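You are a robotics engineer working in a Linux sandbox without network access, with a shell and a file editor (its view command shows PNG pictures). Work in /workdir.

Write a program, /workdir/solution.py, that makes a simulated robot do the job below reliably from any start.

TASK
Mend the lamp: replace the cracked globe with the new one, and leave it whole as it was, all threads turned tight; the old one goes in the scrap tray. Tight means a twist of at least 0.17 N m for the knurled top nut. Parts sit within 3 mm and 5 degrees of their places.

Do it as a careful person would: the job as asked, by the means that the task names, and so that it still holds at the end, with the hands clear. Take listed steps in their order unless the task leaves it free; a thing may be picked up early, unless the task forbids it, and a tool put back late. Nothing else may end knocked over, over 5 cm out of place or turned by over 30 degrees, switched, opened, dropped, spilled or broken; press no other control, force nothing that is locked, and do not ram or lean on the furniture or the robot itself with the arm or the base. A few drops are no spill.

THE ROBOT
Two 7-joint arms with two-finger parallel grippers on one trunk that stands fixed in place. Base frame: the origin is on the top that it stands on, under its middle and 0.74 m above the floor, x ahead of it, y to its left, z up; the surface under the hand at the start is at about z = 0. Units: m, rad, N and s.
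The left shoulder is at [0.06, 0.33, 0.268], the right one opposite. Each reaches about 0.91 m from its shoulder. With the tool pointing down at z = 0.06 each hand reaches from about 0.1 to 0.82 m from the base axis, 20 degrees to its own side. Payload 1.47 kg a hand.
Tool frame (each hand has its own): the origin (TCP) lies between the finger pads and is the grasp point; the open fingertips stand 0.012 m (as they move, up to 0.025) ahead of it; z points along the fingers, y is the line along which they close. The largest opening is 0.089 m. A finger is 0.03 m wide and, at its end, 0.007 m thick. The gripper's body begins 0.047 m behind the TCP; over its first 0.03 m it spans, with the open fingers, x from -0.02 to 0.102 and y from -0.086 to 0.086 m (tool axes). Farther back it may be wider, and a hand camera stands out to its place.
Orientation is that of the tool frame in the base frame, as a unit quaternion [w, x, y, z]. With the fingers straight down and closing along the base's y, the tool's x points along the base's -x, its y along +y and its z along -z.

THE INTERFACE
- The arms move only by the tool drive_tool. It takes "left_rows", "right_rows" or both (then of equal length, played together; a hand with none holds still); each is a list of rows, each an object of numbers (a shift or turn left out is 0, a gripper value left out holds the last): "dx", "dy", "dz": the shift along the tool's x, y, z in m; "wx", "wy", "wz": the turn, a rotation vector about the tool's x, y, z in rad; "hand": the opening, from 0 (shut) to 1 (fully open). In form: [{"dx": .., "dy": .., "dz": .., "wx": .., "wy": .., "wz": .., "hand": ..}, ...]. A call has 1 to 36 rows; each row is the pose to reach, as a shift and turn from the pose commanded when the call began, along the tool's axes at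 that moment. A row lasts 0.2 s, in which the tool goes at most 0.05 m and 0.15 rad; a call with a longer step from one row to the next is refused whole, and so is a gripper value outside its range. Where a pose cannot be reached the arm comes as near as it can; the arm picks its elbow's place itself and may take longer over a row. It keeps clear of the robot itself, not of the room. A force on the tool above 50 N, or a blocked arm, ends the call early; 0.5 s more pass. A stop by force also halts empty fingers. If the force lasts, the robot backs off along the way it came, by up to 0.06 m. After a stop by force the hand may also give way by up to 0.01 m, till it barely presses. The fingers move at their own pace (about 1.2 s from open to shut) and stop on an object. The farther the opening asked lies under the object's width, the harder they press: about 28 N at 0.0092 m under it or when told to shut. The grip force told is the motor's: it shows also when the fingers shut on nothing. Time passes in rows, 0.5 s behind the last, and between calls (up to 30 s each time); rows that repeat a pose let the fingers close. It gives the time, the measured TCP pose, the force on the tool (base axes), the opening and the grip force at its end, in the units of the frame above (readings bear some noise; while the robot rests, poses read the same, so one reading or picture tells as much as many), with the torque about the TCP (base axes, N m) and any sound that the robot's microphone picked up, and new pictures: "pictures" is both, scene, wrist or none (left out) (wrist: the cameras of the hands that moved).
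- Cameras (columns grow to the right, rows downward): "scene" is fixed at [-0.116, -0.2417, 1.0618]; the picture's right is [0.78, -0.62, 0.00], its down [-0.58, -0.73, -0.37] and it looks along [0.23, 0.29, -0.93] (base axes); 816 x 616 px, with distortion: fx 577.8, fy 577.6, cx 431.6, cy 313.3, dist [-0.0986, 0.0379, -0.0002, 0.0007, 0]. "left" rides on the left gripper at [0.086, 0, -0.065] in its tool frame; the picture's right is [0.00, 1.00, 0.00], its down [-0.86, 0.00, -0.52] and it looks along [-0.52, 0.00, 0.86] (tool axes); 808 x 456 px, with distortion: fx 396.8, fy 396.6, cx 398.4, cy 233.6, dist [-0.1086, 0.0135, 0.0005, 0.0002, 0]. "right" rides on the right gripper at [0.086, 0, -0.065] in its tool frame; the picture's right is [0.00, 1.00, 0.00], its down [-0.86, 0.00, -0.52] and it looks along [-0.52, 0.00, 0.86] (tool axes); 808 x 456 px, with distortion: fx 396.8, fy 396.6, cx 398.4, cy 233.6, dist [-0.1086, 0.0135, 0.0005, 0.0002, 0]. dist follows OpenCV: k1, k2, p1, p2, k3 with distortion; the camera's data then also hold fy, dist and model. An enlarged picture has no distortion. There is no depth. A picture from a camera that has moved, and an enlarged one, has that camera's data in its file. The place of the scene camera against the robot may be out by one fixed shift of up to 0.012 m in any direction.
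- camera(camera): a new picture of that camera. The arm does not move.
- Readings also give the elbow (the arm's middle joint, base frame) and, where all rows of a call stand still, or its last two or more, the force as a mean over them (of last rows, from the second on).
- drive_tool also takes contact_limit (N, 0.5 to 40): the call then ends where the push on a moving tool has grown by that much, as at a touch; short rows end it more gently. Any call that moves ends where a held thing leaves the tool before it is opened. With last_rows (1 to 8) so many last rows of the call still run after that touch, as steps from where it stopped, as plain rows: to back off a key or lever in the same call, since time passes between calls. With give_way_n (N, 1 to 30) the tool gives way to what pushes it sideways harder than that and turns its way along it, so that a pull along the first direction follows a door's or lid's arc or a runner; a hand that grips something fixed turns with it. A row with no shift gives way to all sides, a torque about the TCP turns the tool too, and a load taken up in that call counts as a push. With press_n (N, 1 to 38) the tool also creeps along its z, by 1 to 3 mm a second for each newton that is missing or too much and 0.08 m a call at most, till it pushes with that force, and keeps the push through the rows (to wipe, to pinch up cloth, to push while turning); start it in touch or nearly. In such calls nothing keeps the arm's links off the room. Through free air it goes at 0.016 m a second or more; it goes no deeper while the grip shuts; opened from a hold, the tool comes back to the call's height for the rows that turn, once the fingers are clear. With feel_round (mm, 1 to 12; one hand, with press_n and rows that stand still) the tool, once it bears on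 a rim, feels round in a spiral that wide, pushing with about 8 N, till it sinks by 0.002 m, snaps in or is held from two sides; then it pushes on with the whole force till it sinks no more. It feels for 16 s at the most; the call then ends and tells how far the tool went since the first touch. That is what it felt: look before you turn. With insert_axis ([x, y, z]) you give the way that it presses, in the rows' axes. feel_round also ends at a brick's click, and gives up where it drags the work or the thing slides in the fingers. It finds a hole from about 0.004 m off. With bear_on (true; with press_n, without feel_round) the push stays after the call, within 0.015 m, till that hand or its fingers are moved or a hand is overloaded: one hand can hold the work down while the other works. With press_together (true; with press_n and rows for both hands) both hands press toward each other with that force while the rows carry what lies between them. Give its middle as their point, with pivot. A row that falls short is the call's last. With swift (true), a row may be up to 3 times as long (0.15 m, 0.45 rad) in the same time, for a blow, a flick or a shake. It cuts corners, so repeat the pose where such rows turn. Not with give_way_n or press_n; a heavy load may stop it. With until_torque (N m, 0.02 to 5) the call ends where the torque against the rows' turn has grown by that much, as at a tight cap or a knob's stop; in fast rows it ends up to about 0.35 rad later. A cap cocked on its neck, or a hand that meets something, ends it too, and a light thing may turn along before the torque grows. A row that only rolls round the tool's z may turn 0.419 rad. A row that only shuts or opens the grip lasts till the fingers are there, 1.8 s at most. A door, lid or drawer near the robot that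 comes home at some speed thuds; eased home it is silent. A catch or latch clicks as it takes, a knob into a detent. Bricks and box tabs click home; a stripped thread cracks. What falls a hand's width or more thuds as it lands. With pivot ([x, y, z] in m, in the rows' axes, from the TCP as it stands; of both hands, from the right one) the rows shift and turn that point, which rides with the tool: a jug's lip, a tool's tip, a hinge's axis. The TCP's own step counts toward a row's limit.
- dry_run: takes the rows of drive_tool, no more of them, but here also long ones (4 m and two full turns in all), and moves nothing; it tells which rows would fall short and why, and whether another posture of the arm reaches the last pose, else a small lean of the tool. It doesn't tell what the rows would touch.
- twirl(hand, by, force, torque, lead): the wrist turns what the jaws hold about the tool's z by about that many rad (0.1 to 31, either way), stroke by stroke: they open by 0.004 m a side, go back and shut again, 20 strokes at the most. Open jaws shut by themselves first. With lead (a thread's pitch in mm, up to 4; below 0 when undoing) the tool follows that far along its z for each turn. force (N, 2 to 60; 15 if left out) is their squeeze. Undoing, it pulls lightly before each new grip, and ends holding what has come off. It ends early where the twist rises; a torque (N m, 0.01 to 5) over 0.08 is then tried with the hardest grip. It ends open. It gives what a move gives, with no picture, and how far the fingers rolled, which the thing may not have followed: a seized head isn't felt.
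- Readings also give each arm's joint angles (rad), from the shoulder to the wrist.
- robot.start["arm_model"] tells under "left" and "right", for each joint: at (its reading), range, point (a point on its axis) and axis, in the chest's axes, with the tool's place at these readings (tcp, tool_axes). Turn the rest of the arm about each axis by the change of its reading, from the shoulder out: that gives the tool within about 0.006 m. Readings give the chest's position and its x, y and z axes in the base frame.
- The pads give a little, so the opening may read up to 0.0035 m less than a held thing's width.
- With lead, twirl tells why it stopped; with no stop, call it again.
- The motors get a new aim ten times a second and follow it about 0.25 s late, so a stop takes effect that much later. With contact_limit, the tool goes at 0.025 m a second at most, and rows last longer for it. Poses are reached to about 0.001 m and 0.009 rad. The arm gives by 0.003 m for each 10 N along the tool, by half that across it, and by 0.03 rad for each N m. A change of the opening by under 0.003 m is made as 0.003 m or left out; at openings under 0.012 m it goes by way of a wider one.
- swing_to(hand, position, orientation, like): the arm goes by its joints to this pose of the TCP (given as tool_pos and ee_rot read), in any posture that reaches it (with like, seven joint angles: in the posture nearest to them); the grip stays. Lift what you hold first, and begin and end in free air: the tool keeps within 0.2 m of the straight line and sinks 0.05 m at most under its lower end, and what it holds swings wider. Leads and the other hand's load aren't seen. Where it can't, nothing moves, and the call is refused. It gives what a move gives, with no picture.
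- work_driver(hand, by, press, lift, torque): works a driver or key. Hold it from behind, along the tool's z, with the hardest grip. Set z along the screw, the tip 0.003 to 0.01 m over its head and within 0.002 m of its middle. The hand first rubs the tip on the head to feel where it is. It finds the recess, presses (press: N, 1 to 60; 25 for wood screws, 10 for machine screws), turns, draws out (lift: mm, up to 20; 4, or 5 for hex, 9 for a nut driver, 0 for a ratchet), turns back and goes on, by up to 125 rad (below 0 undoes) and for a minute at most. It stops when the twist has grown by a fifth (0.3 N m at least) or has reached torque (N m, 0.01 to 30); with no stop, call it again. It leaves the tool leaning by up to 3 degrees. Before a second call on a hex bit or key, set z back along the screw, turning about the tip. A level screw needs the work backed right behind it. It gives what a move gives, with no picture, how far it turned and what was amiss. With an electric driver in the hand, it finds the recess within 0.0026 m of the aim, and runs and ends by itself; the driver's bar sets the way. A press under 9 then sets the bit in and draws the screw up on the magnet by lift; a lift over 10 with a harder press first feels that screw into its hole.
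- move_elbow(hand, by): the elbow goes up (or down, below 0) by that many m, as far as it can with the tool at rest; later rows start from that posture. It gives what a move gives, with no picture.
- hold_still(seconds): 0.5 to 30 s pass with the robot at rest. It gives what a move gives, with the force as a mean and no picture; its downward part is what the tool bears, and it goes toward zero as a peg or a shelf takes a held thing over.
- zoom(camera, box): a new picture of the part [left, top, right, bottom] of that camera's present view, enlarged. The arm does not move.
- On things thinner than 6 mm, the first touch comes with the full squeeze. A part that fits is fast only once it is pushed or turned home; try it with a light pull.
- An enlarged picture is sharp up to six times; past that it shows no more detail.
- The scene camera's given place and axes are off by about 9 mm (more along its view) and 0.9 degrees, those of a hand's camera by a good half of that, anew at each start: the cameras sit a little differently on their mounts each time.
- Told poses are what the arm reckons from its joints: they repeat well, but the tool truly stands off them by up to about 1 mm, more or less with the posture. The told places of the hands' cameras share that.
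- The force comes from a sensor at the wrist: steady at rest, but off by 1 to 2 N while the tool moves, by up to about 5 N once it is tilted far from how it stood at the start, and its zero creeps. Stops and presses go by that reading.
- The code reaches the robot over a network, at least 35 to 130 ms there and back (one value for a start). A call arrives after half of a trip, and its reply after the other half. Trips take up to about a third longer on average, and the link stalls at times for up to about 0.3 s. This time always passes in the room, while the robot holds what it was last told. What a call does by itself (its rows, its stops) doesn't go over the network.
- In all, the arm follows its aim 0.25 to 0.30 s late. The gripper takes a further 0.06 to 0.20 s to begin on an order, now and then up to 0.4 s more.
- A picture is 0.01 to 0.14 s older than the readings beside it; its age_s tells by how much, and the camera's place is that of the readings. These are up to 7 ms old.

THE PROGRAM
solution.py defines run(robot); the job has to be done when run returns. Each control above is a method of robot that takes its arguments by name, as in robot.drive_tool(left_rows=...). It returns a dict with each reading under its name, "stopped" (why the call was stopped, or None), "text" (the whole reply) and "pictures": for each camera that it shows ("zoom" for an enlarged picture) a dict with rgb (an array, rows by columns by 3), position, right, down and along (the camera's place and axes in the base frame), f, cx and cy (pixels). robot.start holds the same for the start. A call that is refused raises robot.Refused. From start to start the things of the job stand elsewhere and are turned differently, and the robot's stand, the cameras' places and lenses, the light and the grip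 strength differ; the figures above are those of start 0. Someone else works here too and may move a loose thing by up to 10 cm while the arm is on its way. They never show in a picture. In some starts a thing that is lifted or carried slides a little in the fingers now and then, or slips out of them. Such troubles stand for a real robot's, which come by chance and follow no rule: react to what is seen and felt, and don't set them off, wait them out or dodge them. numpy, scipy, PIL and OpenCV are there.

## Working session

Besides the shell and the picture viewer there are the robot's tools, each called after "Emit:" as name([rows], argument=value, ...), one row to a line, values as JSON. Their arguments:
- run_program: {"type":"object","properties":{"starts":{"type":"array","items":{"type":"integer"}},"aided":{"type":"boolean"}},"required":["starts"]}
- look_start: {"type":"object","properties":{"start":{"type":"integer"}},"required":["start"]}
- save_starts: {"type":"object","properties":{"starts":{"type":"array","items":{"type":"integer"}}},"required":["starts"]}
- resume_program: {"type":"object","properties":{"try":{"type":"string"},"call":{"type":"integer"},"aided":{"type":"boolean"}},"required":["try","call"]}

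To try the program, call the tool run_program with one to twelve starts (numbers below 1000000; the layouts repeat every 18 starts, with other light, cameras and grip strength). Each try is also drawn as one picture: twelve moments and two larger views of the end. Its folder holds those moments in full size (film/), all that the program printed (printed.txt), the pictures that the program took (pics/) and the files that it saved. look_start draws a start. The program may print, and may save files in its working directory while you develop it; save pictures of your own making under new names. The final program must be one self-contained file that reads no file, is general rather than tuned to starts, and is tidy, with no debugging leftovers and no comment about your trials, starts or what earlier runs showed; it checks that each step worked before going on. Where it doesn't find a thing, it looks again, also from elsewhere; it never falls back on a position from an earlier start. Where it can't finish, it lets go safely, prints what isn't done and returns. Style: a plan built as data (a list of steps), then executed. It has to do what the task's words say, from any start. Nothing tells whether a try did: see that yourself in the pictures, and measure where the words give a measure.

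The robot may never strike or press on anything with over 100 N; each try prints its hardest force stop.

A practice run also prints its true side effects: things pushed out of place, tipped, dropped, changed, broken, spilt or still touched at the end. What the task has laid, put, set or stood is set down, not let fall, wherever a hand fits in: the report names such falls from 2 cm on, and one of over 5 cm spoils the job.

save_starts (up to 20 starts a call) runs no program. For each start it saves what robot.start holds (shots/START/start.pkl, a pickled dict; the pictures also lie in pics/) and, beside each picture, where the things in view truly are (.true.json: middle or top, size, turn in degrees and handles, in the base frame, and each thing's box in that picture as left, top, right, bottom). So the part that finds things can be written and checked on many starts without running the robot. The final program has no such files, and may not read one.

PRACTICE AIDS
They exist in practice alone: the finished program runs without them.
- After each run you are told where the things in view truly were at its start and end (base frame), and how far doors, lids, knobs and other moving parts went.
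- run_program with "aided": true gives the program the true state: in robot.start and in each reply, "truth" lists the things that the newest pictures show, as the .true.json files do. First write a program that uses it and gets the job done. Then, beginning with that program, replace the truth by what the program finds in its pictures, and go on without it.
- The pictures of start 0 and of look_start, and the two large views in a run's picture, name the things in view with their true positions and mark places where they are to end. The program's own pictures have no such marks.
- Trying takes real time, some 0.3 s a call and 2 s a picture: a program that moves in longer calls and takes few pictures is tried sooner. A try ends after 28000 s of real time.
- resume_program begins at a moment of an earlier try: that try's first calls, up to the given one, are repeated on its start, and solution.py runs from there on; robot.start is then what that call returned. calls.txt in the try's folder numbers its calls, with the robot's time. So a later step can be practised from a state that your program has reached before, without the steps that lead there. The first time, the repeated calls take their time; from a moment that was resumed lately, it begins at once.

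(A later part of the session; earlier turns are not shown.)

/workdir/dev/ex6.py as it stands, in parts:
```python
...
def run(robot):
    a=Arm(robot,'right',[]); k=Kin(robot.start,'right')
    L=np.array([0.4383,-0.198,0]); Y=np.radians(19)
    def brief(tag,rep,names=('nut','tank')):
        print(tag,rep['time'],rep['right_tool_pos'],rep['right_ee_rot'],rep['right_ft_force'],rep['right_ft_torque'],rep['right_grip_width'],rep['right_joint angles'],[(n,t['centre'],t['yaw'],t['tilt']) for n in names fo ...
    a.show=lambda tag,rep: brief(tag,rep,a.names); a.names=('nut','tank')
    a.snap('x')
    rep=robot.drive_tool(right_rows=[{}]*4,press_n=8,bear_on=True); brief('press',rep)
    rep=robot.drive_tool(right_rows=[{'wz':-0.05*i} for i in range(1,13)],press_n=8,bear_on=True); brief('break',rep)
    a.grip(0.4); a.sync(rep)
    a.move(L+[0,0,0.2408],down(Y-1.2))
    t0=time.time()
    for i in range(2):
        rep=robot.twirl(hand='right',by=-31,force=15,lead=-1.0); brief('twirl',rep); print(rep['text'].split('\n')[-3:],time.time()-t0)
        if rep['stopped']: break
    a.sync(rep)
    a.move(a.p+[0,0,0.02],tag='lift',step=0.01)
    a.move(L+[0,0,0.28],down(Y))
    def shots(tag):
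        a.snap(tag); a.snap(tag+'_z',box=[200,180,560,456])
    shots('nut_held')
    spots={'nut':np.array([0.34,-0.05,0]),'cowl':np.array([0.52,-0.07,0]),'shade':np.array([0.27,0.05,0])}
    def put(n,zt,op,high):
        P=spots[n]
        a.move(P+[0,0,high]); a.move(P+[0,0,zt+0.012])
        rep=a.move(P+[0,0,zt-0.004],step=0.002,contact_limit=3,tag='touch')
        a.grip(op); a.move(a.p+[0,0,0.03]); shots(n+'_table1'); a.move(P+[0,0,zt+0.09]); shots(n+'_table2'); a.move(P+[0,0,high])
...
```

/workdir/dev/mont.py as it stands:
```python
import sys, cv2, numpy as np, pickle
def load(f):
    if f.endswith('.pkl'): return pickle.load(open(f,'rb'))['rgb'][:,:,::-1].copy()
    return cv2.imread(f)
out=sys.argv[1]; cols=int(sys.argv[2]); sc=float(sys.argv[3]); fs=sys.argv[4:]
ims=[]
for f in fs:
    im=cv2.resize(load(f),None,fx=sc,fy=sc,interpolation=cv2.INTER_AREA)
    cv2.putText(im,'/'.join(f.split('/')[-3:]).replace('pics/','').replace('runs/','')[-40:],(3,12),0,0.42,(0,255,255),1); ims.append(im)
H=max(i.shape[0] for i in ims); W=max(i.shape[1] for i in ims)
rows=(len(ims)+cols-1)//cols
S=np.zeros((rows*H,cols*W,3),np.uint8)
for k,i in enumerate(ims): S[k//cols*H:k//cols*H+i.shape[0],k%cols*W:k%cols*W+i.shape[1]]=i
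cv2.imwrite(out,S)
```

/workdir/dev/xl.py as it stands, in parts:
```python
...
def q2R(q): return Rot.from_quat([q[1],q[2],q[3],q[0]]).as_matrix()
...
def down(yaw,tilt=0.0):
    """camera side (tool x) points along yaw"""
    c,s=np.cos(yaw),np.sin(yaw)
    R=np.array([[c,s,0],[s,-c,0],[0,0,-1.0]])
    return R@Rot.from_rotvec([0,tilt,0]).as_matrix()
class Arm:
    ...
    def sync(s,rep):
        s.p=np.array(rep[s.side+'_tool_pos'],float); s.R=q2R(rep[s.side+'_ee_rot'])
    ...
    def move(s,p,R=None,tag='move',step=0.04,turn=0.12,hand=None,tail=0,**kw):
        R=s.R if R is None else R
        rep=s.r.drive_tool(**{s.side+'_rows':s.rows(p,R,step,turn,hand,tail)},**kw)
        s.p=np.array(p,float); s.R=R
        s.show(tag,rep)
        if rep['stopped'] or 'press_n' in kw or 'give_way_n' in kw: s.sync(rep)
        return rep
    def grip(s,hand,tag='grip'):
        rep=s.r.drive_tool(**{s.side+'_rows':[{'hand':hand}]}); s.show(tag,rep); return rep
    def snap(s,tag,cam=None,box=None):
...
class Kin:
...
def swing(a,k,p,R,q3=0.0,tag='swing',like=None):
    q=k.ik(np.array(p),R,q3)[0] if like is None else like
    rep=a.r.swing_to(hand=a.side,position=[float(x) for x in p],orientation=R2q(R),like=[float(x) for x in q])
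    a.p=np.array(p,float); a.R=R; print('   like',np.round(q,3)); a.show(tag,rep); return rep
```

```bash
cd /workdir && cat > dev/ba0.py <<'E'
import sys,glob; sys.path.insert(0,'dev')
from xl import *
import cv2
from scipy.optimize import least_squares
np.set_printoptions(precision=4,suppress=True)
fs=sorted(glob.glob('runs/005_start2/snap*.pkl'))[:9]
V=[pickle.load(open(f,'rb')) for f in fs]
sift=cv2.SIFT_create(3000,contrastThreshold=0.01)
KP=[sift.detectAndCompute(cv2.cvtColor(v['rgb'],cv2.COLOR_RGB2GRAY),None) for v in V]
def rays(v,uv):
    K=np.array([[v['f'],0,v['cx']],[0,v['fy'],v['cy']],[0,0,1]])
    return np.c_[cv2.undistortPoints(uv[:,None].astype(np.float64),K,v['dist'])[:,0],np.ones(len(uv))]
M=[]
for i in range(len(V)):
    for j in range(i+1,len(V)):
        m=cv2.BFMatcher().knnMatch(KP[i][1],KP[j][1],k=2)
        m=[a for a,b in m if a.distance<0.75*b.distance]
        a=rays(V[i],np.array([KP[i][0][x.queryIdx].pt for x in m])); b=rays(V[j],np.array([KP[j][0][x.trainIdx].pt for x in m]))
        M.append((i,j,a,b))
def pose(v,c,mode,e=np.zeros(6)):
    if mode=='cam':
        R=np.c_[v['right'],v['down'],v['along']]; p=v['position']
    else:
        Rt=q2R(v['ee_rot']); R=Rt@np.array([[0,1,0],[-0.8562,0,-0.5166],[-0.5166,0,0.8562]]).T; p=np.array(v['tool_pos'])+Rt@[0.0863,0,-0.0661]
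    return p+R@c[:3]+e[:3],Rot.from_rotvec(e[3:]).as_matrix()@R@Rot.from_rotvec(c[3:6]).as_matrix()
def hit(P,d):
    d=d@P[1].T; return P[0][:2]-d[:,:2]*(P[0][2]/d[:,2])[:,None]
def res(c,mode,M,E=None):
    P=[pose(v,c,mode,np.zeros(6) if E is None else E[k]) for k,v in enumerate(V)]
    return np.concatenate([(hit(P[i],a)-hit(P[j],b)).ravel() for i,j,a,b in M])*1e3
for mode in ['cam','tool']:
    c=np.zeros(6); MM=M
    for thr in [25,8,3,2]:
        P=[pose(v,c,mode) for v in V]; MM=[]
        for i,j,a,b in M:
            ok=np.linalg.norm(hit(P[i],a)-hit(P[j],b),axis=1)<thr*1e-3; MM.append((i,j,a[ok],b[ok]))
        c=least_squares(res,c,args=(mode,MM),loss='soft_l1',f_scale=thr/5).x
    r=res(c,mode,MM); print(mode,c,len(r)//2,np.median(np.abs(r)),r.std())
    f=lambda x:np.r_[res(x[:6],mode,MM,x[6:].reshape(-1,6)),(x[6:].reshape(-1,6)/[1e-3,1e-3,1e-3,3e-3,3e-3,3e-3]).ravel()*0.5]
    x=least_squares(f,np.r_[c,np.zeros(6*len(V))],loss='soft_l1',f_scale=0.5,x_scale=1e-3).x
    print(x[:6],np.median(np.abs(f(x)))); print(np.round(x[6:].reshape(-1,6)*1e3,2))
E
python3 dev/ba0.py
```

```text
cam [ 0.0097  0.001  -0.0107 -0.0037 -0.0004 -0.0064] 5886 0.4028097456411639 0.6098071474602079
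[ 0.0003 -0.1129  0.3495 -0.0037 -0.0115  0.0113] 0.007092737812464112
[[  0.12   0.2  -88.42  -0.08  -0.27   0.12]
 [ -0.45  -0.09 -58.82  -0.02  -0.04   0.05]
 [ -0.05   1.04   0.12   0.01   0.15   0.07]
 [ -0.5   -0.58 -59.32   0.01   0.03  -0.09]
 [  1.03   0.35   0.24   0.1   -0.04   0.01]
 [  0.27  -0.09  29.53  -0.     0.12  -0.19]
 [ -0.47  -0.51  28.93   0.14   0.04   0.21]
 [ -0.53  -0.13  -0.38   0.01   0.12  -0.15]
 [  0.99   0.02  30.04   0.05  -0.01  -0.03]]
tool [ 0.026   0.0046 -0.0103 -0.0034 -0.0942  0.1487] 5405 0.4863931729329196 0.7483358879721124
[ 0.0008 -0.1122  0.3487 -0.0039 -0.0818  0.128 ] 0.007961492781455304
[[  0.08   0.01 -88.41  -0.27  -0.01   0.15]
 [  0.04  -0.15 -59.17  -0.12  -0.27   1.37]
 [  0.16   1.48  -0.07   0.19  -0.23  -0.73]
 [ -0.75  -0.06 -58.96   0.17   0.08  -0.83]
 [  0.77   0.18   0.22   0.03  -0.08   0.15]
 [  0.21  -0.68  29.48  -0.16   0.08   0.28]
 [ -0.63  -0.64  28.69   0.02   0.03   1.09]
 [ -0.59   0.06  -0.16   0.07   0.17  -0.43]
 [  0.65   0.23  29.47   0.36   0.08  -0.97]]
```

```bash
cd /workdir && python3 - <<'E'
import re
s=open('dev/ba0.py').read()
s=s.replace("return np.concatenate([(hit(P[i],a)-hit(P[j],b)).ravel() for i,j,a,b in M])*1e3","""out=[]
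    for i,j,a,b in M:
        X=(np.c_[hit(P[i],a),np.zeros(len(a))]-P[j][0])@P[j][1]
        out.append((X[:,:2]/X[:,2:]-b[:,:2]).ravel()*397)
    return np.r_[np.concatenate(out),c[:3]/0.005,c[3:6]/0.005]""")
open('dev/ba0.py','w').write(s)
E
python3 dev/ba0.py
```

```text
cam [ 0.0097  0.001  -0.0106 -0.0035 -0.0005 -0.0061] 5894 0.3203393335779991 0.5573847068282806
[ 0.01   -0.0001 -0.0064 -0.0032 -0.0031 -0.0017] 0.2319341212164926
[[ 0.31  0.28 -0.63  0.82  0.97  0.28]
 [-0.53  0.1  -0.5   1.23  0.61  0.24]
 [ 0.18  0.07 -0.12  0.96  1.73  0.08]
 [ 0.02 -0.39 -0.43  1.58  1.12 -0.28]
 [-0.26 -0.4   0.26  1.77  0.04  0.43]
 [ 0.38  0.12  0.48  1.45  1.86 -0.98]
 [-0.12 -0.19  0.34  1.7   0.65  0.28]
 [-0.1   0.33  0.2   0.53  0.72  0.07]
 [ 0.09  0.06  0.74  1.03  0.63  0.14]]
tool [ 0.0184  0.0031 -0.0113 -0.0032 -0.0498  0.0754] 5417 0.46028695235596395 0.7205131273497071
[ 0.0101 -0.     -0.0062 -0.0036 -0.0028 -0.0017] 0.22779965266473695
[[ 0.3   0.07 -0.76  0.66  0.85  0.28]
 [ 0.02  0.05 -0.9   1.26 -0.03  2.28]
 [-0.09 -0.    0.05  1.81  0.09 -1.31]
 [ 0.32  0.07 -0.26  1.41  1.77 -1.72]
 [-0.43 -0.41  0.29  1.19 -0.22  0.54]
 [ 0.11 -0.16  0.59  0.55  1.23  0.05]
 [ 0.22  0.2   0.27  0.69  1.6   2.61]
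 [-0.09  0.34  0.51  1.02  0.6  -0.41]
 [-0.38 -0.18  0.3   1.89  0.34 -1.36]]
```

```bash
cd /workdir && python3 - <<'E'
s=open('dev/ex6.py').read()
i=s.index("    a.snap('x')"); j=s.index("    a.move(a.p+[0,0,0.02],tag='lift'")
new='''    b=Arm(robot,'left',[]); swing(b,Kin(robot.start,'left'),[0.46,0.36,0.45],down(np.radians(160)))
    a.snap('x')
    rep=robot.drive_tool(right_rows=[{}]*3+[{'wz':-0.05*i} for i in range(1,13)],press_n=8); brief('break',rep)
    rep=robot.hold_still(seconds=0.5); brief('rest',rep)
    a.sync(rep); yaw=-0.7; total=0.6; z=0.2408
    for s in range(12):
        by=2.0-yaw; n=int(np.ceil(by/0.3))
        rep=robot.drive_tool(right_rows=[{}]+[{'wz':-by*i/n} for i in range(1,n+1)],press_n=5); total+=by; brief('stroke %.1f'%total,rep)
        z=0.2408+total/6283
        if total>33:
            rep=robot.drive_tool(right_rows=[{'dz':-0.001*i} for i in range(1,8)],contact_limit=4); brief('pull',rep)
            if not rep['stopped']: break
            a.sync(rep); a.move(np.r_[a.p[:2],z],tag='back')
        rep=robot.drive_tool(right_rows=[{'hand':0.38}]); brief('  open',rep); a.sync(rep)
        yaw=-2.0
        robot.drive_tool(right_rows=[{'wz':0.4*i} for i in range(1,11)]); rep=robot.hold_still(seconds=0.5); a.sync(rep)
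        a.move(L+[0,0,z],down(Y+yaw),'  re')
        rep=robot.drive_tool(right_rows=[{'hand':0}]); brief('  shut',rep)
    a.sync(rep)
'''
s=s[:i]+new+s[j:]
s=s.replace("a.move(P+[0,0,high]); a.move(P+[0,0,zt+0.012])","a.move(P+[0,0,high]); assert np.linalg.norm(a.p-rep_pos())<0.004; a.move(P+[0,0,zt+0.012])")
s=s.replace("    def put(","    def rep_pos(): return np.array(robot.hold_still(seconds=0.5)['right_tool_pos'])\n    def put(")
s=s.replace("rep['right_joint angles'],","")
open('dev/ex6.py','w').write(s)
E
cat dev/xl.py dev/ex6.py > solution.py
```

```text
(no output)
```

Emit:
resume_program(try="005_start2", call=21, aided=true)

```text
start 2: the program ran to its end; ended at 249 s after 161 calls; force stops 0; side effects: none; picture: runs/009_start2/film.png
truly, at the start (base frame, m): new globe middle [0.407, 0.001, 0.04], turned 32.0 degrees; lamp shade middle [0.438, -0.198, 0.179], turned 135.0 degrees; vent cowl middle [0.438, -0.198, 0.207], turned 135.0 degrees; knurled top nut middle [0.438, -0.198, 0.224], turned 135.0 degrees; cracked globe middle [0.438, -0.198, 0.134], turned 135.0 degrees; scrap tray top [0.587, -0.428, 0.004], turned 137.0 degrees; lamp leaflet middle [0.31, -0.516, 0.133], turned 133.0 degrees; lamp tank middle [0.438, -0.198, 0.112], turned 135.0 degrees; scrap tray middle [0.587, -0.428, 0.02], turned 137.0 degrees
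truly, at the end (base frame, m): new globe middle [0.407, 0.001, 0.04], turned 32.0 degrees; lamp shade middle [0.27, 0.05, 0.022], turned 134.0 degrees; vent cowl middle [0.52, -0.07, 0.007], turned 133.0 degrees; knurled top nut middle [0.34, -0.051, 0.01], turned 87.0 degrees; cracked globe middle [0.587, -0.428, 0.044], turned 135.0 degrees; scrap tray top [0.587, -0.428, 0.004], turned 137.0 degrees; lamp tank middle [0.439, -0.198, 0.112], turned 136.0 degrees; scrap tray middle [0.587, -0.428, 0.02], turned 137.0 degrees; lamp leaflet middle [0.31, -0.516, 0.133], turned 133.0 degrees
28, 0.286], 135.0, 0), ('tank', [0.439, -0.198, 0.112], 136.0, 0)] None
move 230.8 [0.5876, -0.427, 0.1027] [0.001, 0.986, 0.164, -0.001] [-0.3, 0.4, -1.2] [-0.05, -0.05, 0.0] 0.058 [('cracked', [0.587, -0.428, 0.055], 135.0, 0), ('tank', [0.439, -0.198, 0.112], 136.0, 0)] None
touch 233.1 [0.5877, -0.4278, 0.0918] [0.001, 0.986, 0.164, -0.001] [-0.1, 0.6, -0.1] [-0.08, -0.04, 0.0] 0.058 [('cracked', [0.587, -0.428, 0.044], 135.0, 0), ('tank', [0.439, -0.198, 0.112], 136.0, 0)] stopped in row 8 (right hand): the force on the tool changed by as much as was asked; the commanded pose now lies on the row's line, as far along as the tool got
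grip 234.5 [0.5877, -0.4278, 0.0918] [0.001, 0.986, 0.164, -0.001] [-0.2, 0.6, -0.4] [-0.09, -0.02, 0.0] 0.0888 [('cracked', [0.587, -0.428, 0.044], 135.0, 0), ('tank', [0.439, -0.198, 0.112], 136.0, 0)] None
move 235.3 [0.587, -0.4274, 0.1213] [0.001, 0.986, 0.164, 0.0] [-0.4, 0.7, -0.7] [-0.1, -0.05, 0.0] 0.0888 [('cracked', [0.587, -0.428, 0.044], 135.0, 0), ('tank', [0.439, -0.198, 0.112], 136.0, 0)] None
move 236.6 [0.586, -0.4273, 0.1814] [0.001, 0.986, 0.164, 0.0] [-0.3, 0.6, -0.8] [-0.08, -0.03, 0.0] 0.0888 [('cracked', [0.587, -0.428, 0.044], 135.0, 0), ('tank', [0.439, -0.198, 0.112], 136.0, 0)] None
move 238.2 [0.5865, -0.428, 0.3334] [0.001, 0.986, 0.164, -0.001] [-0.4, 0.2, -1.1] [-0.03, -0.06, 0.0] 0.0888 [('cracked', [0.587, -0.428, 0.044], 135.0, 0), ('tank', [0.439, -0.198, 0.112], 136.0, 0)] None
move 240.2 [0.4367, -0.1974, 0.3296] [0.002, 0.987, 0.163, 0.0] [0.2, 0.7, -0.4] [-0.09, 0.04, 0.0] 0.0888 [('cracked', [0.587, -0.428, 0.044], 135.0, 0), ('tank', [0.439, -0.198, 0.112], 136.0, 0)] None
move 241.6 [0.4375, -0.1978, 0.2398] [0.001, 0.986, 0.164, -0.001] [-0.7, 0.5, -0.4] [-0.07, -0.1, 0.0] 0.0888 [('cracked', [0.587, -0.428, 0.044], 135.0, 0), ('tank', [0.439, -0.198, 0.112], 136.0, 0)] None
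move 243.1 [0.4372, -0.1974, 0.329] [0.001, 0.986, 0.164, 0.0] [-0.5, 0.4, -0.6] [-0.06, -0.07, 0.0] 0.0888 [('cracked', [0.587, -0.428, 0.044], 135.0, 0), ('tank', [0.439, -0.198, 0.112], 136.0, 0)] None
move 246.4 [0.588, -0.1979, 0.2194] [-0.07, 0.888, 0.149, 0.429] [-0.9, 1.7, 0.6] [-0.18, -0.01, -0.23] 0.0888 [('cracked', [0.587, -0.428, 0.044], 135.0, 0), ('tank', [0.439, -0.198, 0.112], 136.0, 0)] None
move 248.9 [0.4876, -0.1986, 0.3498] [0.0, 0.986, 0.164, 0.002] [0.0, 0.5, -0.5] [-0.08, 0.01, 0.0] 0.0888 [('cracked', [0.587, -0.428, 0.044], 135.0, 0), ('tank', [0.439, -0.198, 0.112], 136.0, 0)] None
```

```bash
cd /workdir && cat $(ls -d runs/* | tail -1)/printed.txt | grep -v '^move' | sed 's/\[[-0-9.]*, [-0-9.]*, [-0-9.]*, [-0-9.]*\] //; s/[(), ]\+/ /g' | cut -c1-200 | head -62; tail -2 $(ls -d runs/* | tail -1)/calls.txt
```

```text
 like [-0.075 -0.179 0. 1.589 0. 1.732 2.718]
[swing] t=39.3 p=[0.4601 0.3604 0.4495] dp=[ 0.1 0.4 -0.5] dR=[-0.0043 -0.0013 -0.0049] F=[0.2 -0.2 0.4] T=[0.04 0.02 0.0] w=0.0888 g=0.0 q=[-0.058 -0.182 -0.017 1.593 0.0 1.728 2.712] stop=None
break 43.0 [0.4391 -0.1982 0.2409] [-1.6 -0.4 7.9] [-0.1 0.08 -0.03] 0.0244 [ 'nut' [0.439 -0.198 0.224] 169.0 0 'tank' [0.439 -0.198 0.112] 136.0 0 ] None
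rest 44.1 [0.4391 -0.1981 0.2409] [-1.9 -0.4 7.9] [-0.14 0.03 -0.03] 0.0244 [ 'nut' [0.439 -0.198 0.224] 169.0 0 'tank' [0.439 -0.198 0.112] 136.0 0 ] None
stroke 3.3 46.9 [0.439 -0.1982 0.2412] [-0.8 -0.2 6.4] [-0.09 0.06 -0.02] 0.0244 [ 'nut' [0.439 -0.198 0.224] -35.0 0 'tank' [0.439 -0.198 0.112] 136.0 0 ] None
 open 48.6 [0.4391 -0.1982 0.2411] [0.1 0.4 -0.2] [-0.04 0.01 0.0] 0.0335 [ 'nut' [0.439 -0.198 0.224] -35.0 0 'tank' [0.439 -0.198 0.112] 136.0 0 ] None
 re 53.1 [0.4378 -0.1979 0.2408] [0.1 0.4 -0.6] [-0.06 0.02 0.0] 0.0335 [ 'nut' [0.439 -0.198 0.224] -35.0 0 'tank' [0.439 -0.198 0.112] 136.0 0 ] None
 shut 54.6 [0.4385 -0.1981 0.2421] [2.7 0.3 0.2] [-0.05 -0.01 0.0] 0.0241 [ 'nut' [0.439 -0.198 0.224] -35.0 0 'tank' [0.439 -0.198 0.112] 136.0 0 ] None
stroke 7.3 58.2 [0.4388 -0.1981 0.2422] [1.1 -0.3 4.4] [-0.05 0.04 -0.02] 0.0231 [ 'nut' [0.439 -0.198 0.225] -160.0 0 'tank' [0.439 -0.198 0.112] 136.0 0 ] None
 open 60.0 [0.4389 -0.198 0.2421] [0.0 0.3 -0.3] [-0.04 0.0 0.0] 0.0335 [ 'nut' [0.439 -0.198 0.225] -160.0 0 'tank' [0.439 -0.198 0.112] 136.0 0 ] None
 re 64.6 [0.4387 -0.1984 0.2424] [0.1 0.4 -0.4] [-0.05 0.02 0.0] 0.0335 [ 'nut' [0.439 -0.198 0.225] -160.0 0 'tank' [0.439 -0.198 0.112] 136.0 0 ] None
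 shut 66.0 [0.439 -0.1985 0.2423] [1.0 0.3 -0.2] [-0.06 0.0 0.0] 0.0231 [ 'nut' [0.439 -0.198 0.225] -163.0 0 'tank' [0.439 -0.198 0.112] 136.0 0 ] None
stroke 11.3 69.7 [0.4388 -0.1979 0.2429] [-3.2 -1.0 7.0] [0.04 0.1 -0.03] 0.0231 [ 'nut' [0.439 -0.198 0.225] 66.0 0 'tank' [0.439 -0.198 0.112] 136.0 0 ] None
 open 71.1 [0.4387 -0.198 0.2428] [-0.1 0.3 -0.4] [-0.03 -0.02 0.0] 0.0335 [ 'nut' [0.439 -0.198 0.225] 66.0 0 'tank' [0.439 -0.198 0.112] 136.0 0 ] None
 re 75.7 [0.4382 -0.1981 0.2425] [0.0 0.3 -0.8] [-0.04 0.01 0.0] 0.0335 [ 'nut' [0.439 -0.198 0.225] 66.0 0 'tank' [0.439 -0.198 0.112] 136.0 0 ] None
 shut 77.1 [0.4387 -0.1983 0.2426] [2.3 -0.4 -0.6] [-0.04 -0.02 0.01] 0.0231 [ 'nut' [0.439 -0.198 0.225] 63.0 0 'tank' [0.439 -0.198 0.112] 136.0 0 ] None
stroke 15.3 80.7 [0.4387 -0.1979 0.2434] [0.9 -1.6 6.7] [-0.14 0.22 -0.02] 0.0231 [ 'nut' [0.439 -0.198 0.226] -69.0 0 'tank' [0.439 -0.198 0.112] 136.0 0 ] None
 open 82.4 [0.4387 -0.1979 0.2433] [0.0 0.3 -0.2] [-0.04 0.0 0.0] 0.0335 [ 'nut' [0.439 -0.198 0.226] -68.0 0 'tank' [0.439 -0.198 0.112] 136.0 0 ] None
 re 87.0 [0.438 -0.1982 0.2428] [-0.1 0.5 -0.5] [-0.07 -0.01 0.0] 0.0335 [ 'nut' [0.439 -0.198 0.226] -68.0 0 'tank' [0.439 -0.198 0.112] 136.0 0 ] None
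 shut 88.4 [0.4385 -0.1984 0.243] [2.3 -0.3 -0.2] [-0.08 -0.04 0.01] 0.0231 [ 'nut' [0.439 -0.198 0.226] -72.0 0 'tank' [0.439 -0.198 0.112] 136.0 0 ] None
stroke 19.3 92.0 [0.4389 -0.1975 0.2437] [1.1 -1.2 6.3] [-0.13 0.15 -0.02] 0.0231 [ 'nut' [0.439 -0.198 0.227] 156.0 0 'tank' [0.439 -0.198 0.112] 136.0 0 ] None
 open 93.7 [0.4388 -0.1975 0.2437] [0.1 0.4 -0.3] [-0.06 0.02 0.01] 0.0335 [ 'nut' [0.439 -0.198 0.227] 156.0 0 'tank' [0.439 -0.198 0.112] 136.0 0 ] None
 re 98.2 [0.4391 -0.1987 0.2446] [0.0 0.4 -0.5] [-0.05 0.01 0.0] 0.0335 [ 'nut' [0.439 -0.198 0.227] 156.0 0 'tank' [0.439 -0.198 0.112] 136.0 0 ] None
 shut 99.7 [0.4393 -0.1988 0.2444] [1.1 0.2 -0.3] [-0.08 -0.04 0.0] 0.0231 [ 'nut' [0.439 -0.198 0.227] 152.0 0 'tank' [0.439 -0.198 0.112] 136.0 0 ] None
stroke 23.3 103.3 [0.4385 -0.1974 0.2447] [-3.2 0.9 6.4] [0.0 0.08 -0.02] 0.0231 [ 'nut' [0.439 -0.198 0.227] 21.0 0 'tank' [0.439 -0.198 0.112] 136.0 0 ] None
 open 104.7 [0.4384 -0.1974 0.2446] [-0.2 0.8 -0.4] [-0.11 -0.04 0.0] 0.0335 [ 'nut' [0.439 -0.198 0.227] 21.0 0 'tank' [0.439 -0.198 0.112] 136.0 0 ] None
 re 109.3 [0.4381 -0.1984 0.2446] [0.1 0.4 -0.5] [-0.06 0.01 0.0] 0.0335 [ 'nut' [0.439 -0.198 0.227] 21.0 0 'tank' [0.439 -0.198 0.112] 136.0 0 ] None
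 shut 110.7 [0.4386 -0.1986 0.2448] [2.3 -0.1 -0.1] [-0.09 -0.04 0.0] 0.0231 [ 'nut' [0.439 -0.198 0.227] 17.0 0 'tank' [0.439 -0.198 0.112] 136.0 0 ] None
stroke 27.3 114.4 [0.4385 -0.1977 0.2453] [-1.4 0.9 4.9] [-0.08 0.08 -0.02] 0.0231 [ 'nut' [0.439 -0.198 0.228] -114.0 0 'tank' [0.439 -0.198 0.112] 136.0 0 ] None
 open 115.8 [0.4385 -0.1976 0.2452] [0.0 0.4 -0.6] [-0.06 0.0 0.0] 0.0335 [ 'nut' [0.439 -0.198 0.228] -114.0 0 'tank' [0.439 -0.198 0.112] 136.0 0 ] None
 re 120.4 [0.4388 -0.1972 0.245] [0.2 0.5 -0.2] [-0.07 0.03 0.0] 0.0335 [ 'nut' [0.439 -0.198 0.228] -114.0 0 'tank' [0.439 -0.198 0.112] 136.0 0 ] None
 shut 121.8 [0.4391 -0.1973 0.245] [1.5 0.1 -0.4] [-0.06 -0.01 0.0] 0.0231 [ 'nut' [0.439 -0.198 0.228] -118.0 0 'tank' [0.439 -0.198 0.112] 136.0 0 ] None
stroke 31.3 125.4 [0.439 -0.1982 0.2454] [1.3 -2.1 4.1] [-0.12 0.13 -0.03] 0.0231 [ 'nut' [0.439 -0.198 0.228] 111.0 0 'tank' [0.439 -0.198 0.112] 136.0 0 ] None
 open 127.1 [0.439 -0.1982 0.2454] [-0.1 0.3 -0.6] [-0.04 -0.02 -0.01] 0.0335 [ 'nut' [0.439 -0.198 0.228] 111.0 0 'tank' [0.439 -0.198 0.112] 136.0 0 ] None
 re 131.7 [0.4382 -0.1977 0.2461] [0.4 0.6 -0.3] [-0.09 0.06 0.0] 0.0335 [ 'nut' [0.439 -0.198 0.228] 111.0 0 'tank' [0.439 -0.198 0.112] 136.0 0 ] None
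 shut 133.1 [0.4387 -0.1979 0.2461] [2.5 -0.2 -0.5] [-0.06 0.01 0.01] 0.0231 [ 'nut' [0.439 -0.198 0.229] 108.0 0 'tank' [0.439 -0.198 0.112] 136.0 0 ] None
stroke 35.3 136.7 [0.4387 -0.1978 0.2466] [0.2 -1.1 6.1] [-0.09 0.04 -0.02] 0.0231 [ 'nut' [0.439 -0.198 0.229] -24.0 0 'tank' [0.439 -0.198 0.112] 136.0 0 ] None
pull 138.8 [0.4385 -0.1978 0.2466] [1.7 0.3 -0.6] [-0.03 -0.09 0.0] 0.0231 [ 'nut' [0.439 -0.198 0.229] -24.0 0 'tank' [0.439 -0.198 0.112] 136.0 0 ] stopped in row 7 right hand : the force on the too
back 139.6 [0.4385 -0.1978 0.2466] [1.8 0.5 -0.7] [-0.04 -0.1 0.0] 0.0231 [ 'nut' [0.439 -0.198 0.229] -24.0 0 'tank' [0.439 -0.198 0.112] 136.0 0 ] None
 open 140.7 [0.4375 -0.1977 0.2464] [-0.1 0.4 -0.6] [-0.06 0.0 0.0] 0.0335 [ 'nut' [0.439 -0.198 0.229] -24.0 0 'tank' [0.439 -0.198 0.112] 136.0 0 ] None
 re 145.3 [0.438 -0.1979 0.2476] [0.3 -0.1 -0.3] [0.02 0.04 0.0] 0.0335 [ 'nut' [0.439 -0.198 0.229] -24.0 0 'tank' [0.439 -0.198 0.112] 136.0 0 ] None
 shut 146.7 [0.4384 -0.198 0.2475] [2.1 -0.4 -0.2] [-0.04 -0.04 -0.01] 0.0231 [ 'nut' [0.439 -0.198 0.229] -28.0 0 'tank' [0.439 -0.198 0.112] 136.0 0 ] None
stroke 39.3 150.4 [0.4388 -0.1974 0.2478] [-0.9 0.8 6.0] [-0.08 0.14 -0.02] 0.0231 [ 'nut' [0.439 -0.198 0.23] -159.0 0 'tank' [0.439 -0.198 0.112] 136.0 0 ] None
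pull 152.4 [0.4382 -0.1977 0.2513] [0.0 0.4 -0.9] [-0.06 -0.01 0.0] 0.0231 [ 'nut' [0.439 -0.198 0.233] -159.0 0 'tank' [0.439 -0.198 0.112] 136.0 0 ] None
lift 153.6 [0.4379 -0.1978 0.271] [0.3 0.5 -1.4] [-0.08 0.05 0.0] 0.0231 [ 'nut' [0.438 -0.198 0.253] -159.0 0 'tank' [0.439 -0.198 0.112] 136.0 0 ] None
touch 164.7 [0.3402 -0.0507 0.0276] [-0.4 0.3 0.2] [-0.07 -0.06 0.0] 0.0231 [ 'nut' [0.34 -0.051 0.01] 87.0 0 'tank' [0.439 -0.198 0.112] 136.0 0 ] stopped in row 7 right hand : the force on the tool 
grip 165.9 [0.3402 -0.0507 0.0275] [-0.1 0.7 -0.3] [-0.1 0.0 0.01] 0.0445 [ 'nut' [0.34 -0.051 0.01] 87.0 0 'tank' [0.439 -0.198 0.112] 136.0 0 ] None
grip 177.5 [0.4387 -0.1982 0.2243] [-0.1 0.5 -0.3] [-0.09 -0.03 0.0] 0.0528 [ 'cowl' [0.439 -0.199 0.207] 133.0 0 'tank' [0.439 -0.198 0.112] 136.0 0 ] None
lift 179.6 [0.4386 -0.1981 0.2906] [-0.4 0.4 -1.0] [-0.05 -0.05 -0.01] 0.0528 [ 'cowl' [0.439 -0.198 0.273] 133.0 0 'tank' [0.439 -0.198 0.112] 136.0 0 ] None
touch 186.7 [0.5203 -0.0701 0.0242] [0.1 0.2 -0.3] [-0.01 -0.02 0.01] 0.0528 [ 'cowl' [0.52 -0.07 0.007] 133.0 0 'tank' [0.439 -0.198 0.112] 136.0 0 ] stopped in row 8 right hand : the force on the to
grip 187.9 [0.5202 -0.07 0.0241] [-0.2 0.4 -0.8] [-0.05 -0.02 0.0] 0.0709 [ 'cowl' [0.52 -0.07 0.007] 133.0 0 'tank' [0.439 -0.198 0.112] 136.0 0 ] None
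grip 197.7 [0.4377 -0.1981 0.2093] [0.1 0.3 -0.2] [-0.06 0.02 0.0] 0.0432 [ 'shade' [0.438 -0.198 0.179] 134.0 0 'tank' [0.439 -0.198 0.112] 136.0 0 ] None
lift 200.3 [0.4373 -0.1979 0.3104] [0.0 0.5 -1.3] [-0.08 0.0 0.0] 0.0432 [ 'shade' [0.438 -0.198 0.279] 134.0 0 'tank' [0.439 -0.198 0.112] 136.0 0 ] None
touch 208.1 [0.2696 0.0494 0.0527] [-0.1 0.7 -0.2] [-0.08 0.05 -0.02] 0.0432 [ 'shade' [0.27 0.05 0.022] 134.0 0 'tank' [0.439 -0.198 0.112] 136.0 0 ] stopped in row 8 right hand : the force on the to
grip 209.3 [0.2696 0.0494 0.0527] [-0.1 0.4 -0.7] [-0.05 -0.01 0.0] 0.0636 [ 'shade' [0.27 0.05 0.022] 134.0 0 'tank' [0.439 -0.198 0.112] 136.0 0 ] None
grip 222.2 [0.4387 -0.1976 0.1813] [-0.1 0.4 -0.1] [-0.07 -0.02 0.0] 0.058 [ 'cracked' [0.438 -0.198 0.134] 135.0 0 'tank' [0.439 -0.198 0.112] 136.0 0 ] None
lift 225.6 [0.4386 -0.1972 0.3302] [0.0 0.0 -1.3] [-0.01 0.0 0.0] 0.058 [ 'cracked' [0.438 -0.198 0.282] 135.0 0 'tank' [0.439 -0.198 0.112] 136.0 0 ] None
touch 233.1 [0.5877 -0.4278 0.0918] [-0.1 0.6 -0.1] [-0.08 -0.04 0.0] 0.058 [ 'cracked' [0.587 -0.428 0.044] 135.0 0 'tank' [0.439 -0.198 0.112] 136.0 0 ] stopped in row 8 right hand : the force on th
grip 234.5 [0.5877 -0.4278 0.0918] [-0.2 0.6 -0.4] [-0.09 -0.02 0.0] 0.0888 [ 'cracked' [0.587 -0.428 0.044] 135.0 0 'tank' [0.439 -0.198 0.112] 136.0 0 ] None
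181 248.9 s drive_tool
182 249.0 s camera
```

```bash
cd /workdir && R=runs/009_start2; ls $R/*.pkl | xargs -n1 basename | tr '\n' ' '; python3 dev/mont.py dev/m.png 3 0.66 $R/*nut_held_z.pkl $R/*nut_table1_z.pkl $R/*nut_table2.pkl $R/*cowl_on_z.pkl $R/*cowl_held_z.pkl $R/*cowl_table1_z.pkl $R/*shade_on_z.pkl $R/*shade_held.pkl $R/*shade_table1_z.pkl; python3 dev/mont.py dev/m2.png 3 0.66 $R/*globe_on.pkl $R/*globe_on2_z.pkl $R/*globe_grip.pkl $R/*globe_held.pkl $R/*old_table1.pkl $R/*bare.pkl $R/*bare2.pkl $R/*bare_side.pkl $R/*bare_side_z.pkl
```

```text
snap_right_00_x.pkl snap_right_01_nut_held.pkl snap_right_02_nut_held_z.pkl snap_right_03_nut_table1.pkl snap_right_04_nut_table1_z.pkl snap_right_05_nut_table2.pkl snap_right_06_nut_table2_z.pkl snap_right_07_cowl_on.pkl snap_right_08_cowl_on_z.pkl snap_right_09_cowl_grip.pkl snap_right_10_cowl_grip_z.pkl snap_right_11_cowl_held.pkl snap_right_12_cowl_held_z.pkl snap_right_13_cowl_table1.pkl snap_right_14_cowl_table1_z.pkl snap_right_15_cowl_table2.pkl snap_right_16_cowl_table2_z.pkl snap_right_17_shade_on.pkl snap_right_18_shade_on_z.pkl snap_right_19_shade_grip.pkl snap_right_20_shade_grip_z.pkl snap_right_21_shade_held.pkl snap_right_22_shade_held_z.pkl snap_right_23_shade_table1.pkl snap_right_24_shade_table1_z.pkl snap_right_25_shade_table2.pkl snap_right_26_shade_table2_z.pkl snap_right_27_globe_on.pkl snap_right_28_globe_on_z.pkl snap_right_29_globe_on2.pkl snap_right_30_globe_on2_z.pkl snap_right_31_globe_grip.pkl snap_right_32_globe_grip_z.pkl snap_right_33_globe_held.pkl snap_right_34_globe_held_z.pkl snap_right_35_old_table1.pkl snap_right_36_old_table1_z.pkl snap_right_37_old_table2.pkl snap_right_38_old_table2_z.pkl snap_right_39_bare.pkl snap_right_40_bare_z.pkl snap_right_41_bare2.pkl snap_right_42_bare2_z.pkl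 snap_right_43_bare_side.pkl snap_right_44_bare_side_z.pkl snap_right_45_scene.pkl 
```

View /workdir/dev/m.png

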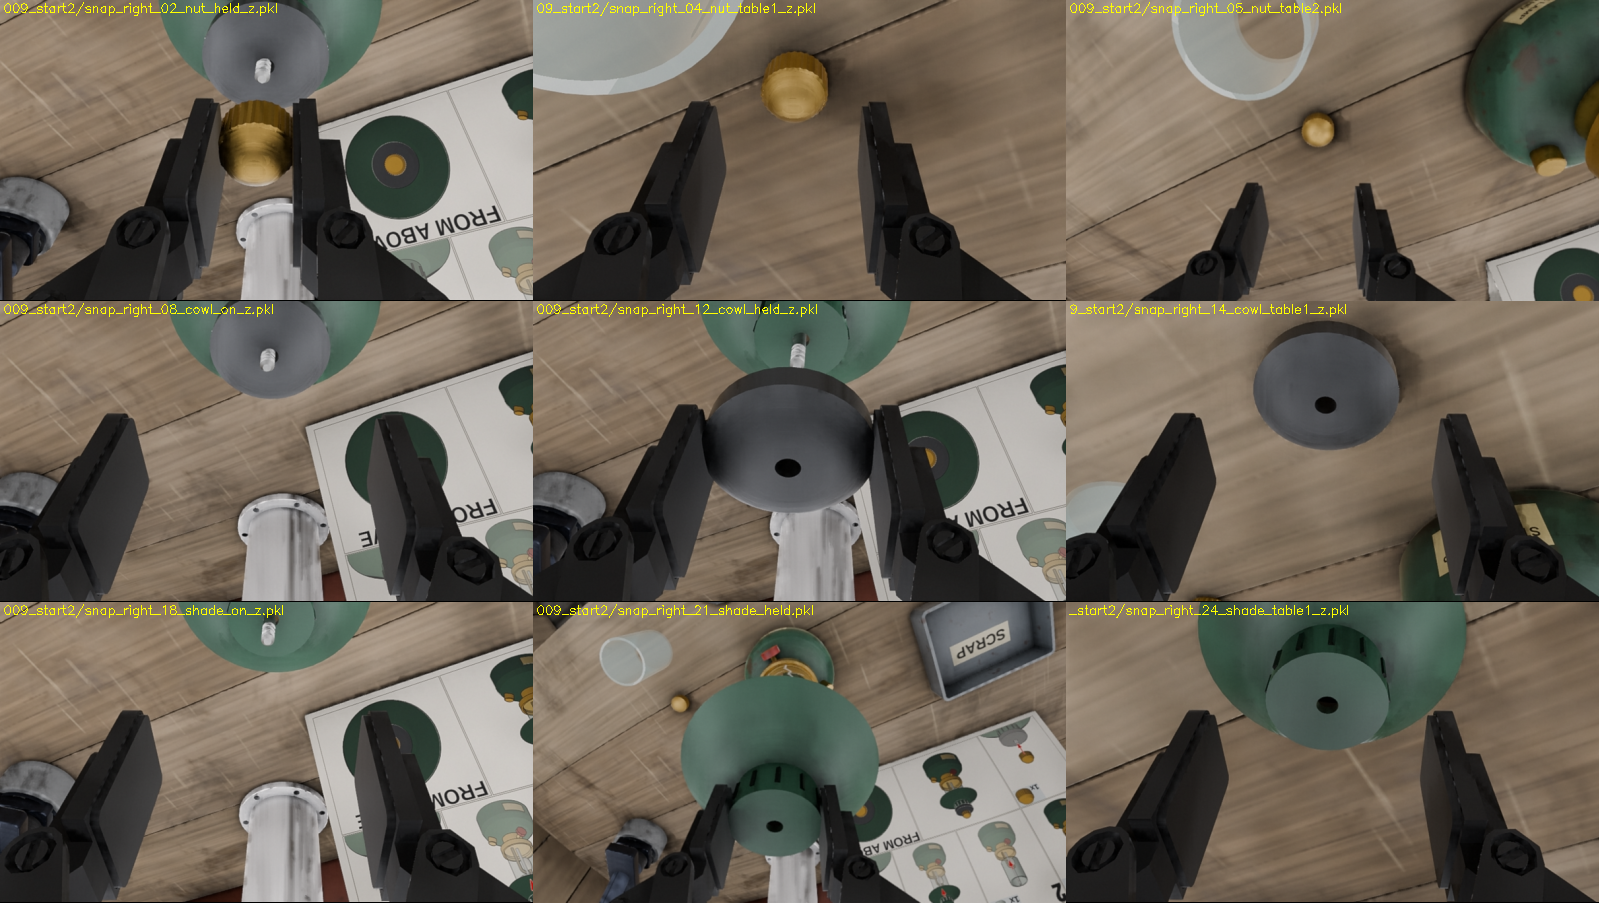

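View /workdir/dev/m2.png

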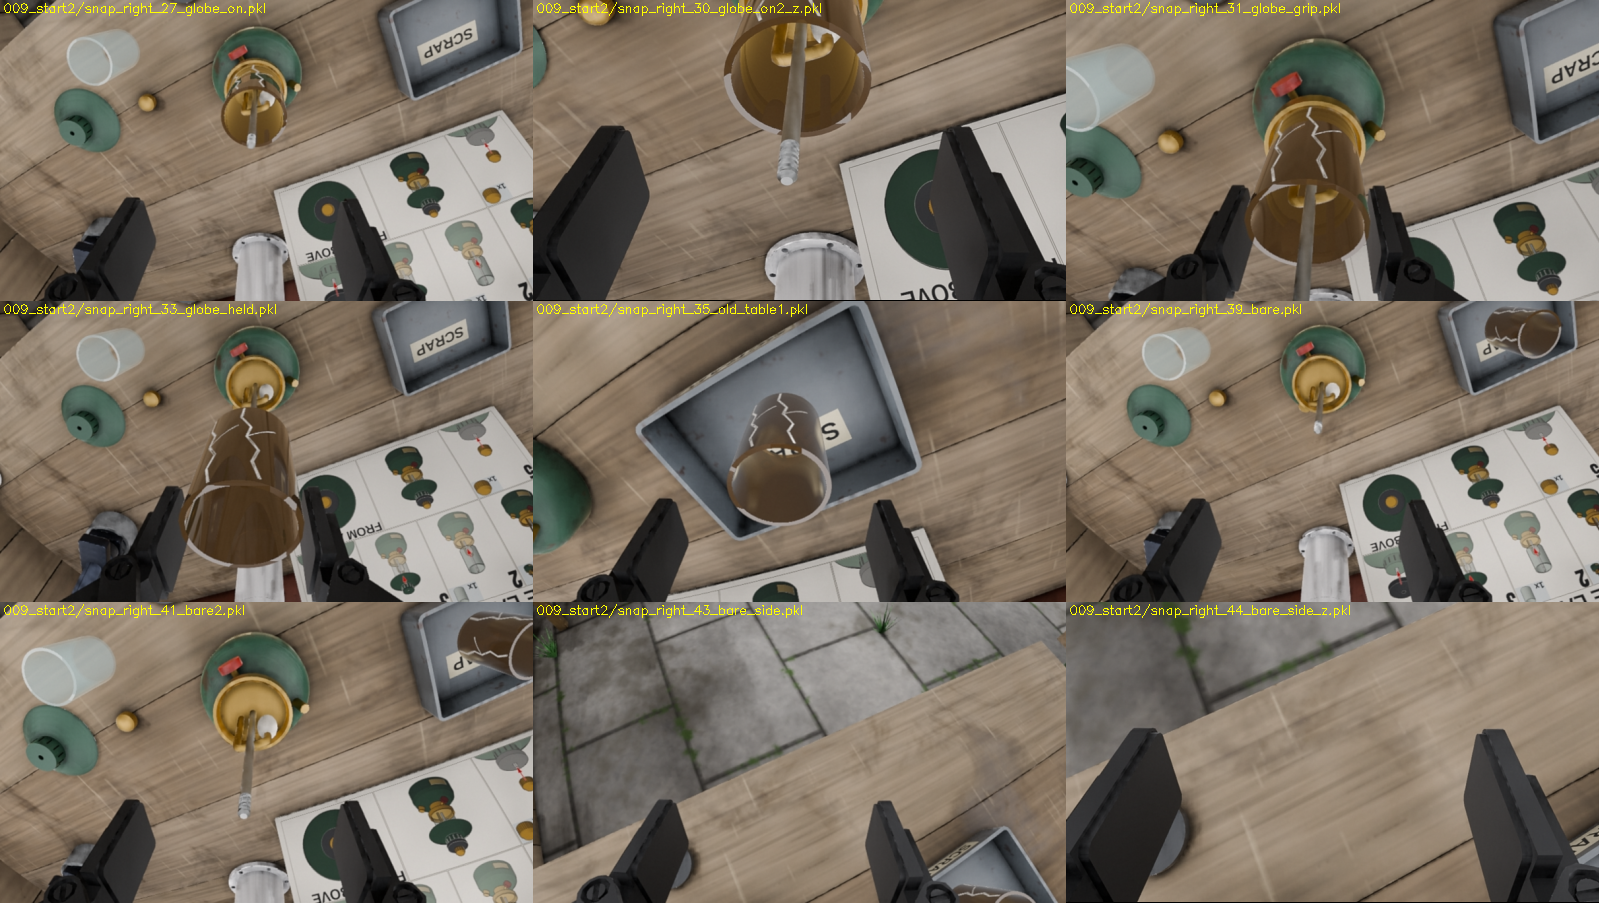

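```bash
cd /workdir && cat > dev/ex7.py <<'E'
def T(rep,n):
    for t in rep.get('truth') or []:
        if n in t['name'] and 'centre' in t: return t
def run(robot):
    a=Arm(robot,'right',[]); k=Kin(robot.start,'right') if 'arm_model' in robot.start else None
    L=np.array([0.4385,-0.198,0]); Y=np.radians(19)
    def brief(tag,rep):
        if tag!='move': print(tag,rep['time'],rep['right_tool_pos'],rep['right_ft_force'],rep['right_ft_torque'],rep['right_grip_width'],[(n,t['centre'],t['yaw'],t['tilt']) for n in a.names for t in [T(rep,n)] if t],(rep['stopped'] or '')[:30])
    a.show=brief; a.names=('tank',)
    def shots(tag):
        a.snap(tag); a.snap(tag+'_z',box=[200,60,560,400])
    a.move(L+[0.15,0,0.30],down(Y,0)); a.move(L+[0.15,0,0.20],down(Y,-0.75)); shots('bare_side'); a.move(L+[0.15,0,0.30],down(Y,0))
    a.move(L+[0,0,0.34],down(Y))
    for n,P,zt,zb,op,high,first in [('new',[0.407,0.001,0],0.088,0.094,1.0,0.33,0.02),('shade',[0.2696,0.0494,0],0.0527,0.157,0.72,0.31,0.06),('cowl',[0.5202,-0.07,0],0.0241,0.2,0.8,0.29,0.028),('nut',[0.3402,-0.0507,0],0.027,0.2205,0.5,0.28,0.007)]:
        P=np.array(P); a.names=(n,'tank')
        a.move(P+[0,0,high],down(Y),hand=op); a.move(P+[0,0,zt+0.05]); 
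        if n=='new': shots('new_table')
        a.move(P+[0,0,zt],step=0.02); a.grip(0.0)
        a.move(P+[0,0,high]); a.move(L+[0,0,high]); shots(n+'_held')
        seat=zt+zb
        for off in [0.003,0.002,0.001,0.0]:
            O=L+[off*0.6,off*0.8,0]
            a.move(O+[0,0,seat+first],step=0.02)
            if off==0.003: shots(n+'_near')
            rep=a.move(O+[0,0,seat-0.003],step=0.004,contact_limit=3,tag='%s off %.0f seat %.4f'%(n,off*1e3,seat))
            if rep['right_tool_pos'][2]<seat+0.0015: break
            a.move(np.r_[a.p[:2],seat+first],step=0.02)
        if n=='nut': break
        a.grip(op); a.move(L+[0,0,high],step=0.03,tag='up'); shots(n+'_placed')
    rep=robot.drive_tool(right_rows=[{}]*3+[{'wz':-0.3*i} for i in range(1,8)],press_n=4); brief('back',rep)
    rep=robot.drive_tool(right_rows=[{}]+[{'wz':0.3*i} for i in range(1,15)],press_n=4,until_torque=0.08); brief('on',rep)
    rep=robot.drive_tool(right_rows=[{'dz':-0.001*i} for i in range(1,8)],contact_limit=6); brief('pull',rep)
E
cat dev/xl.py dev/ex7.py > solution.py
```

```text
(no output)
```

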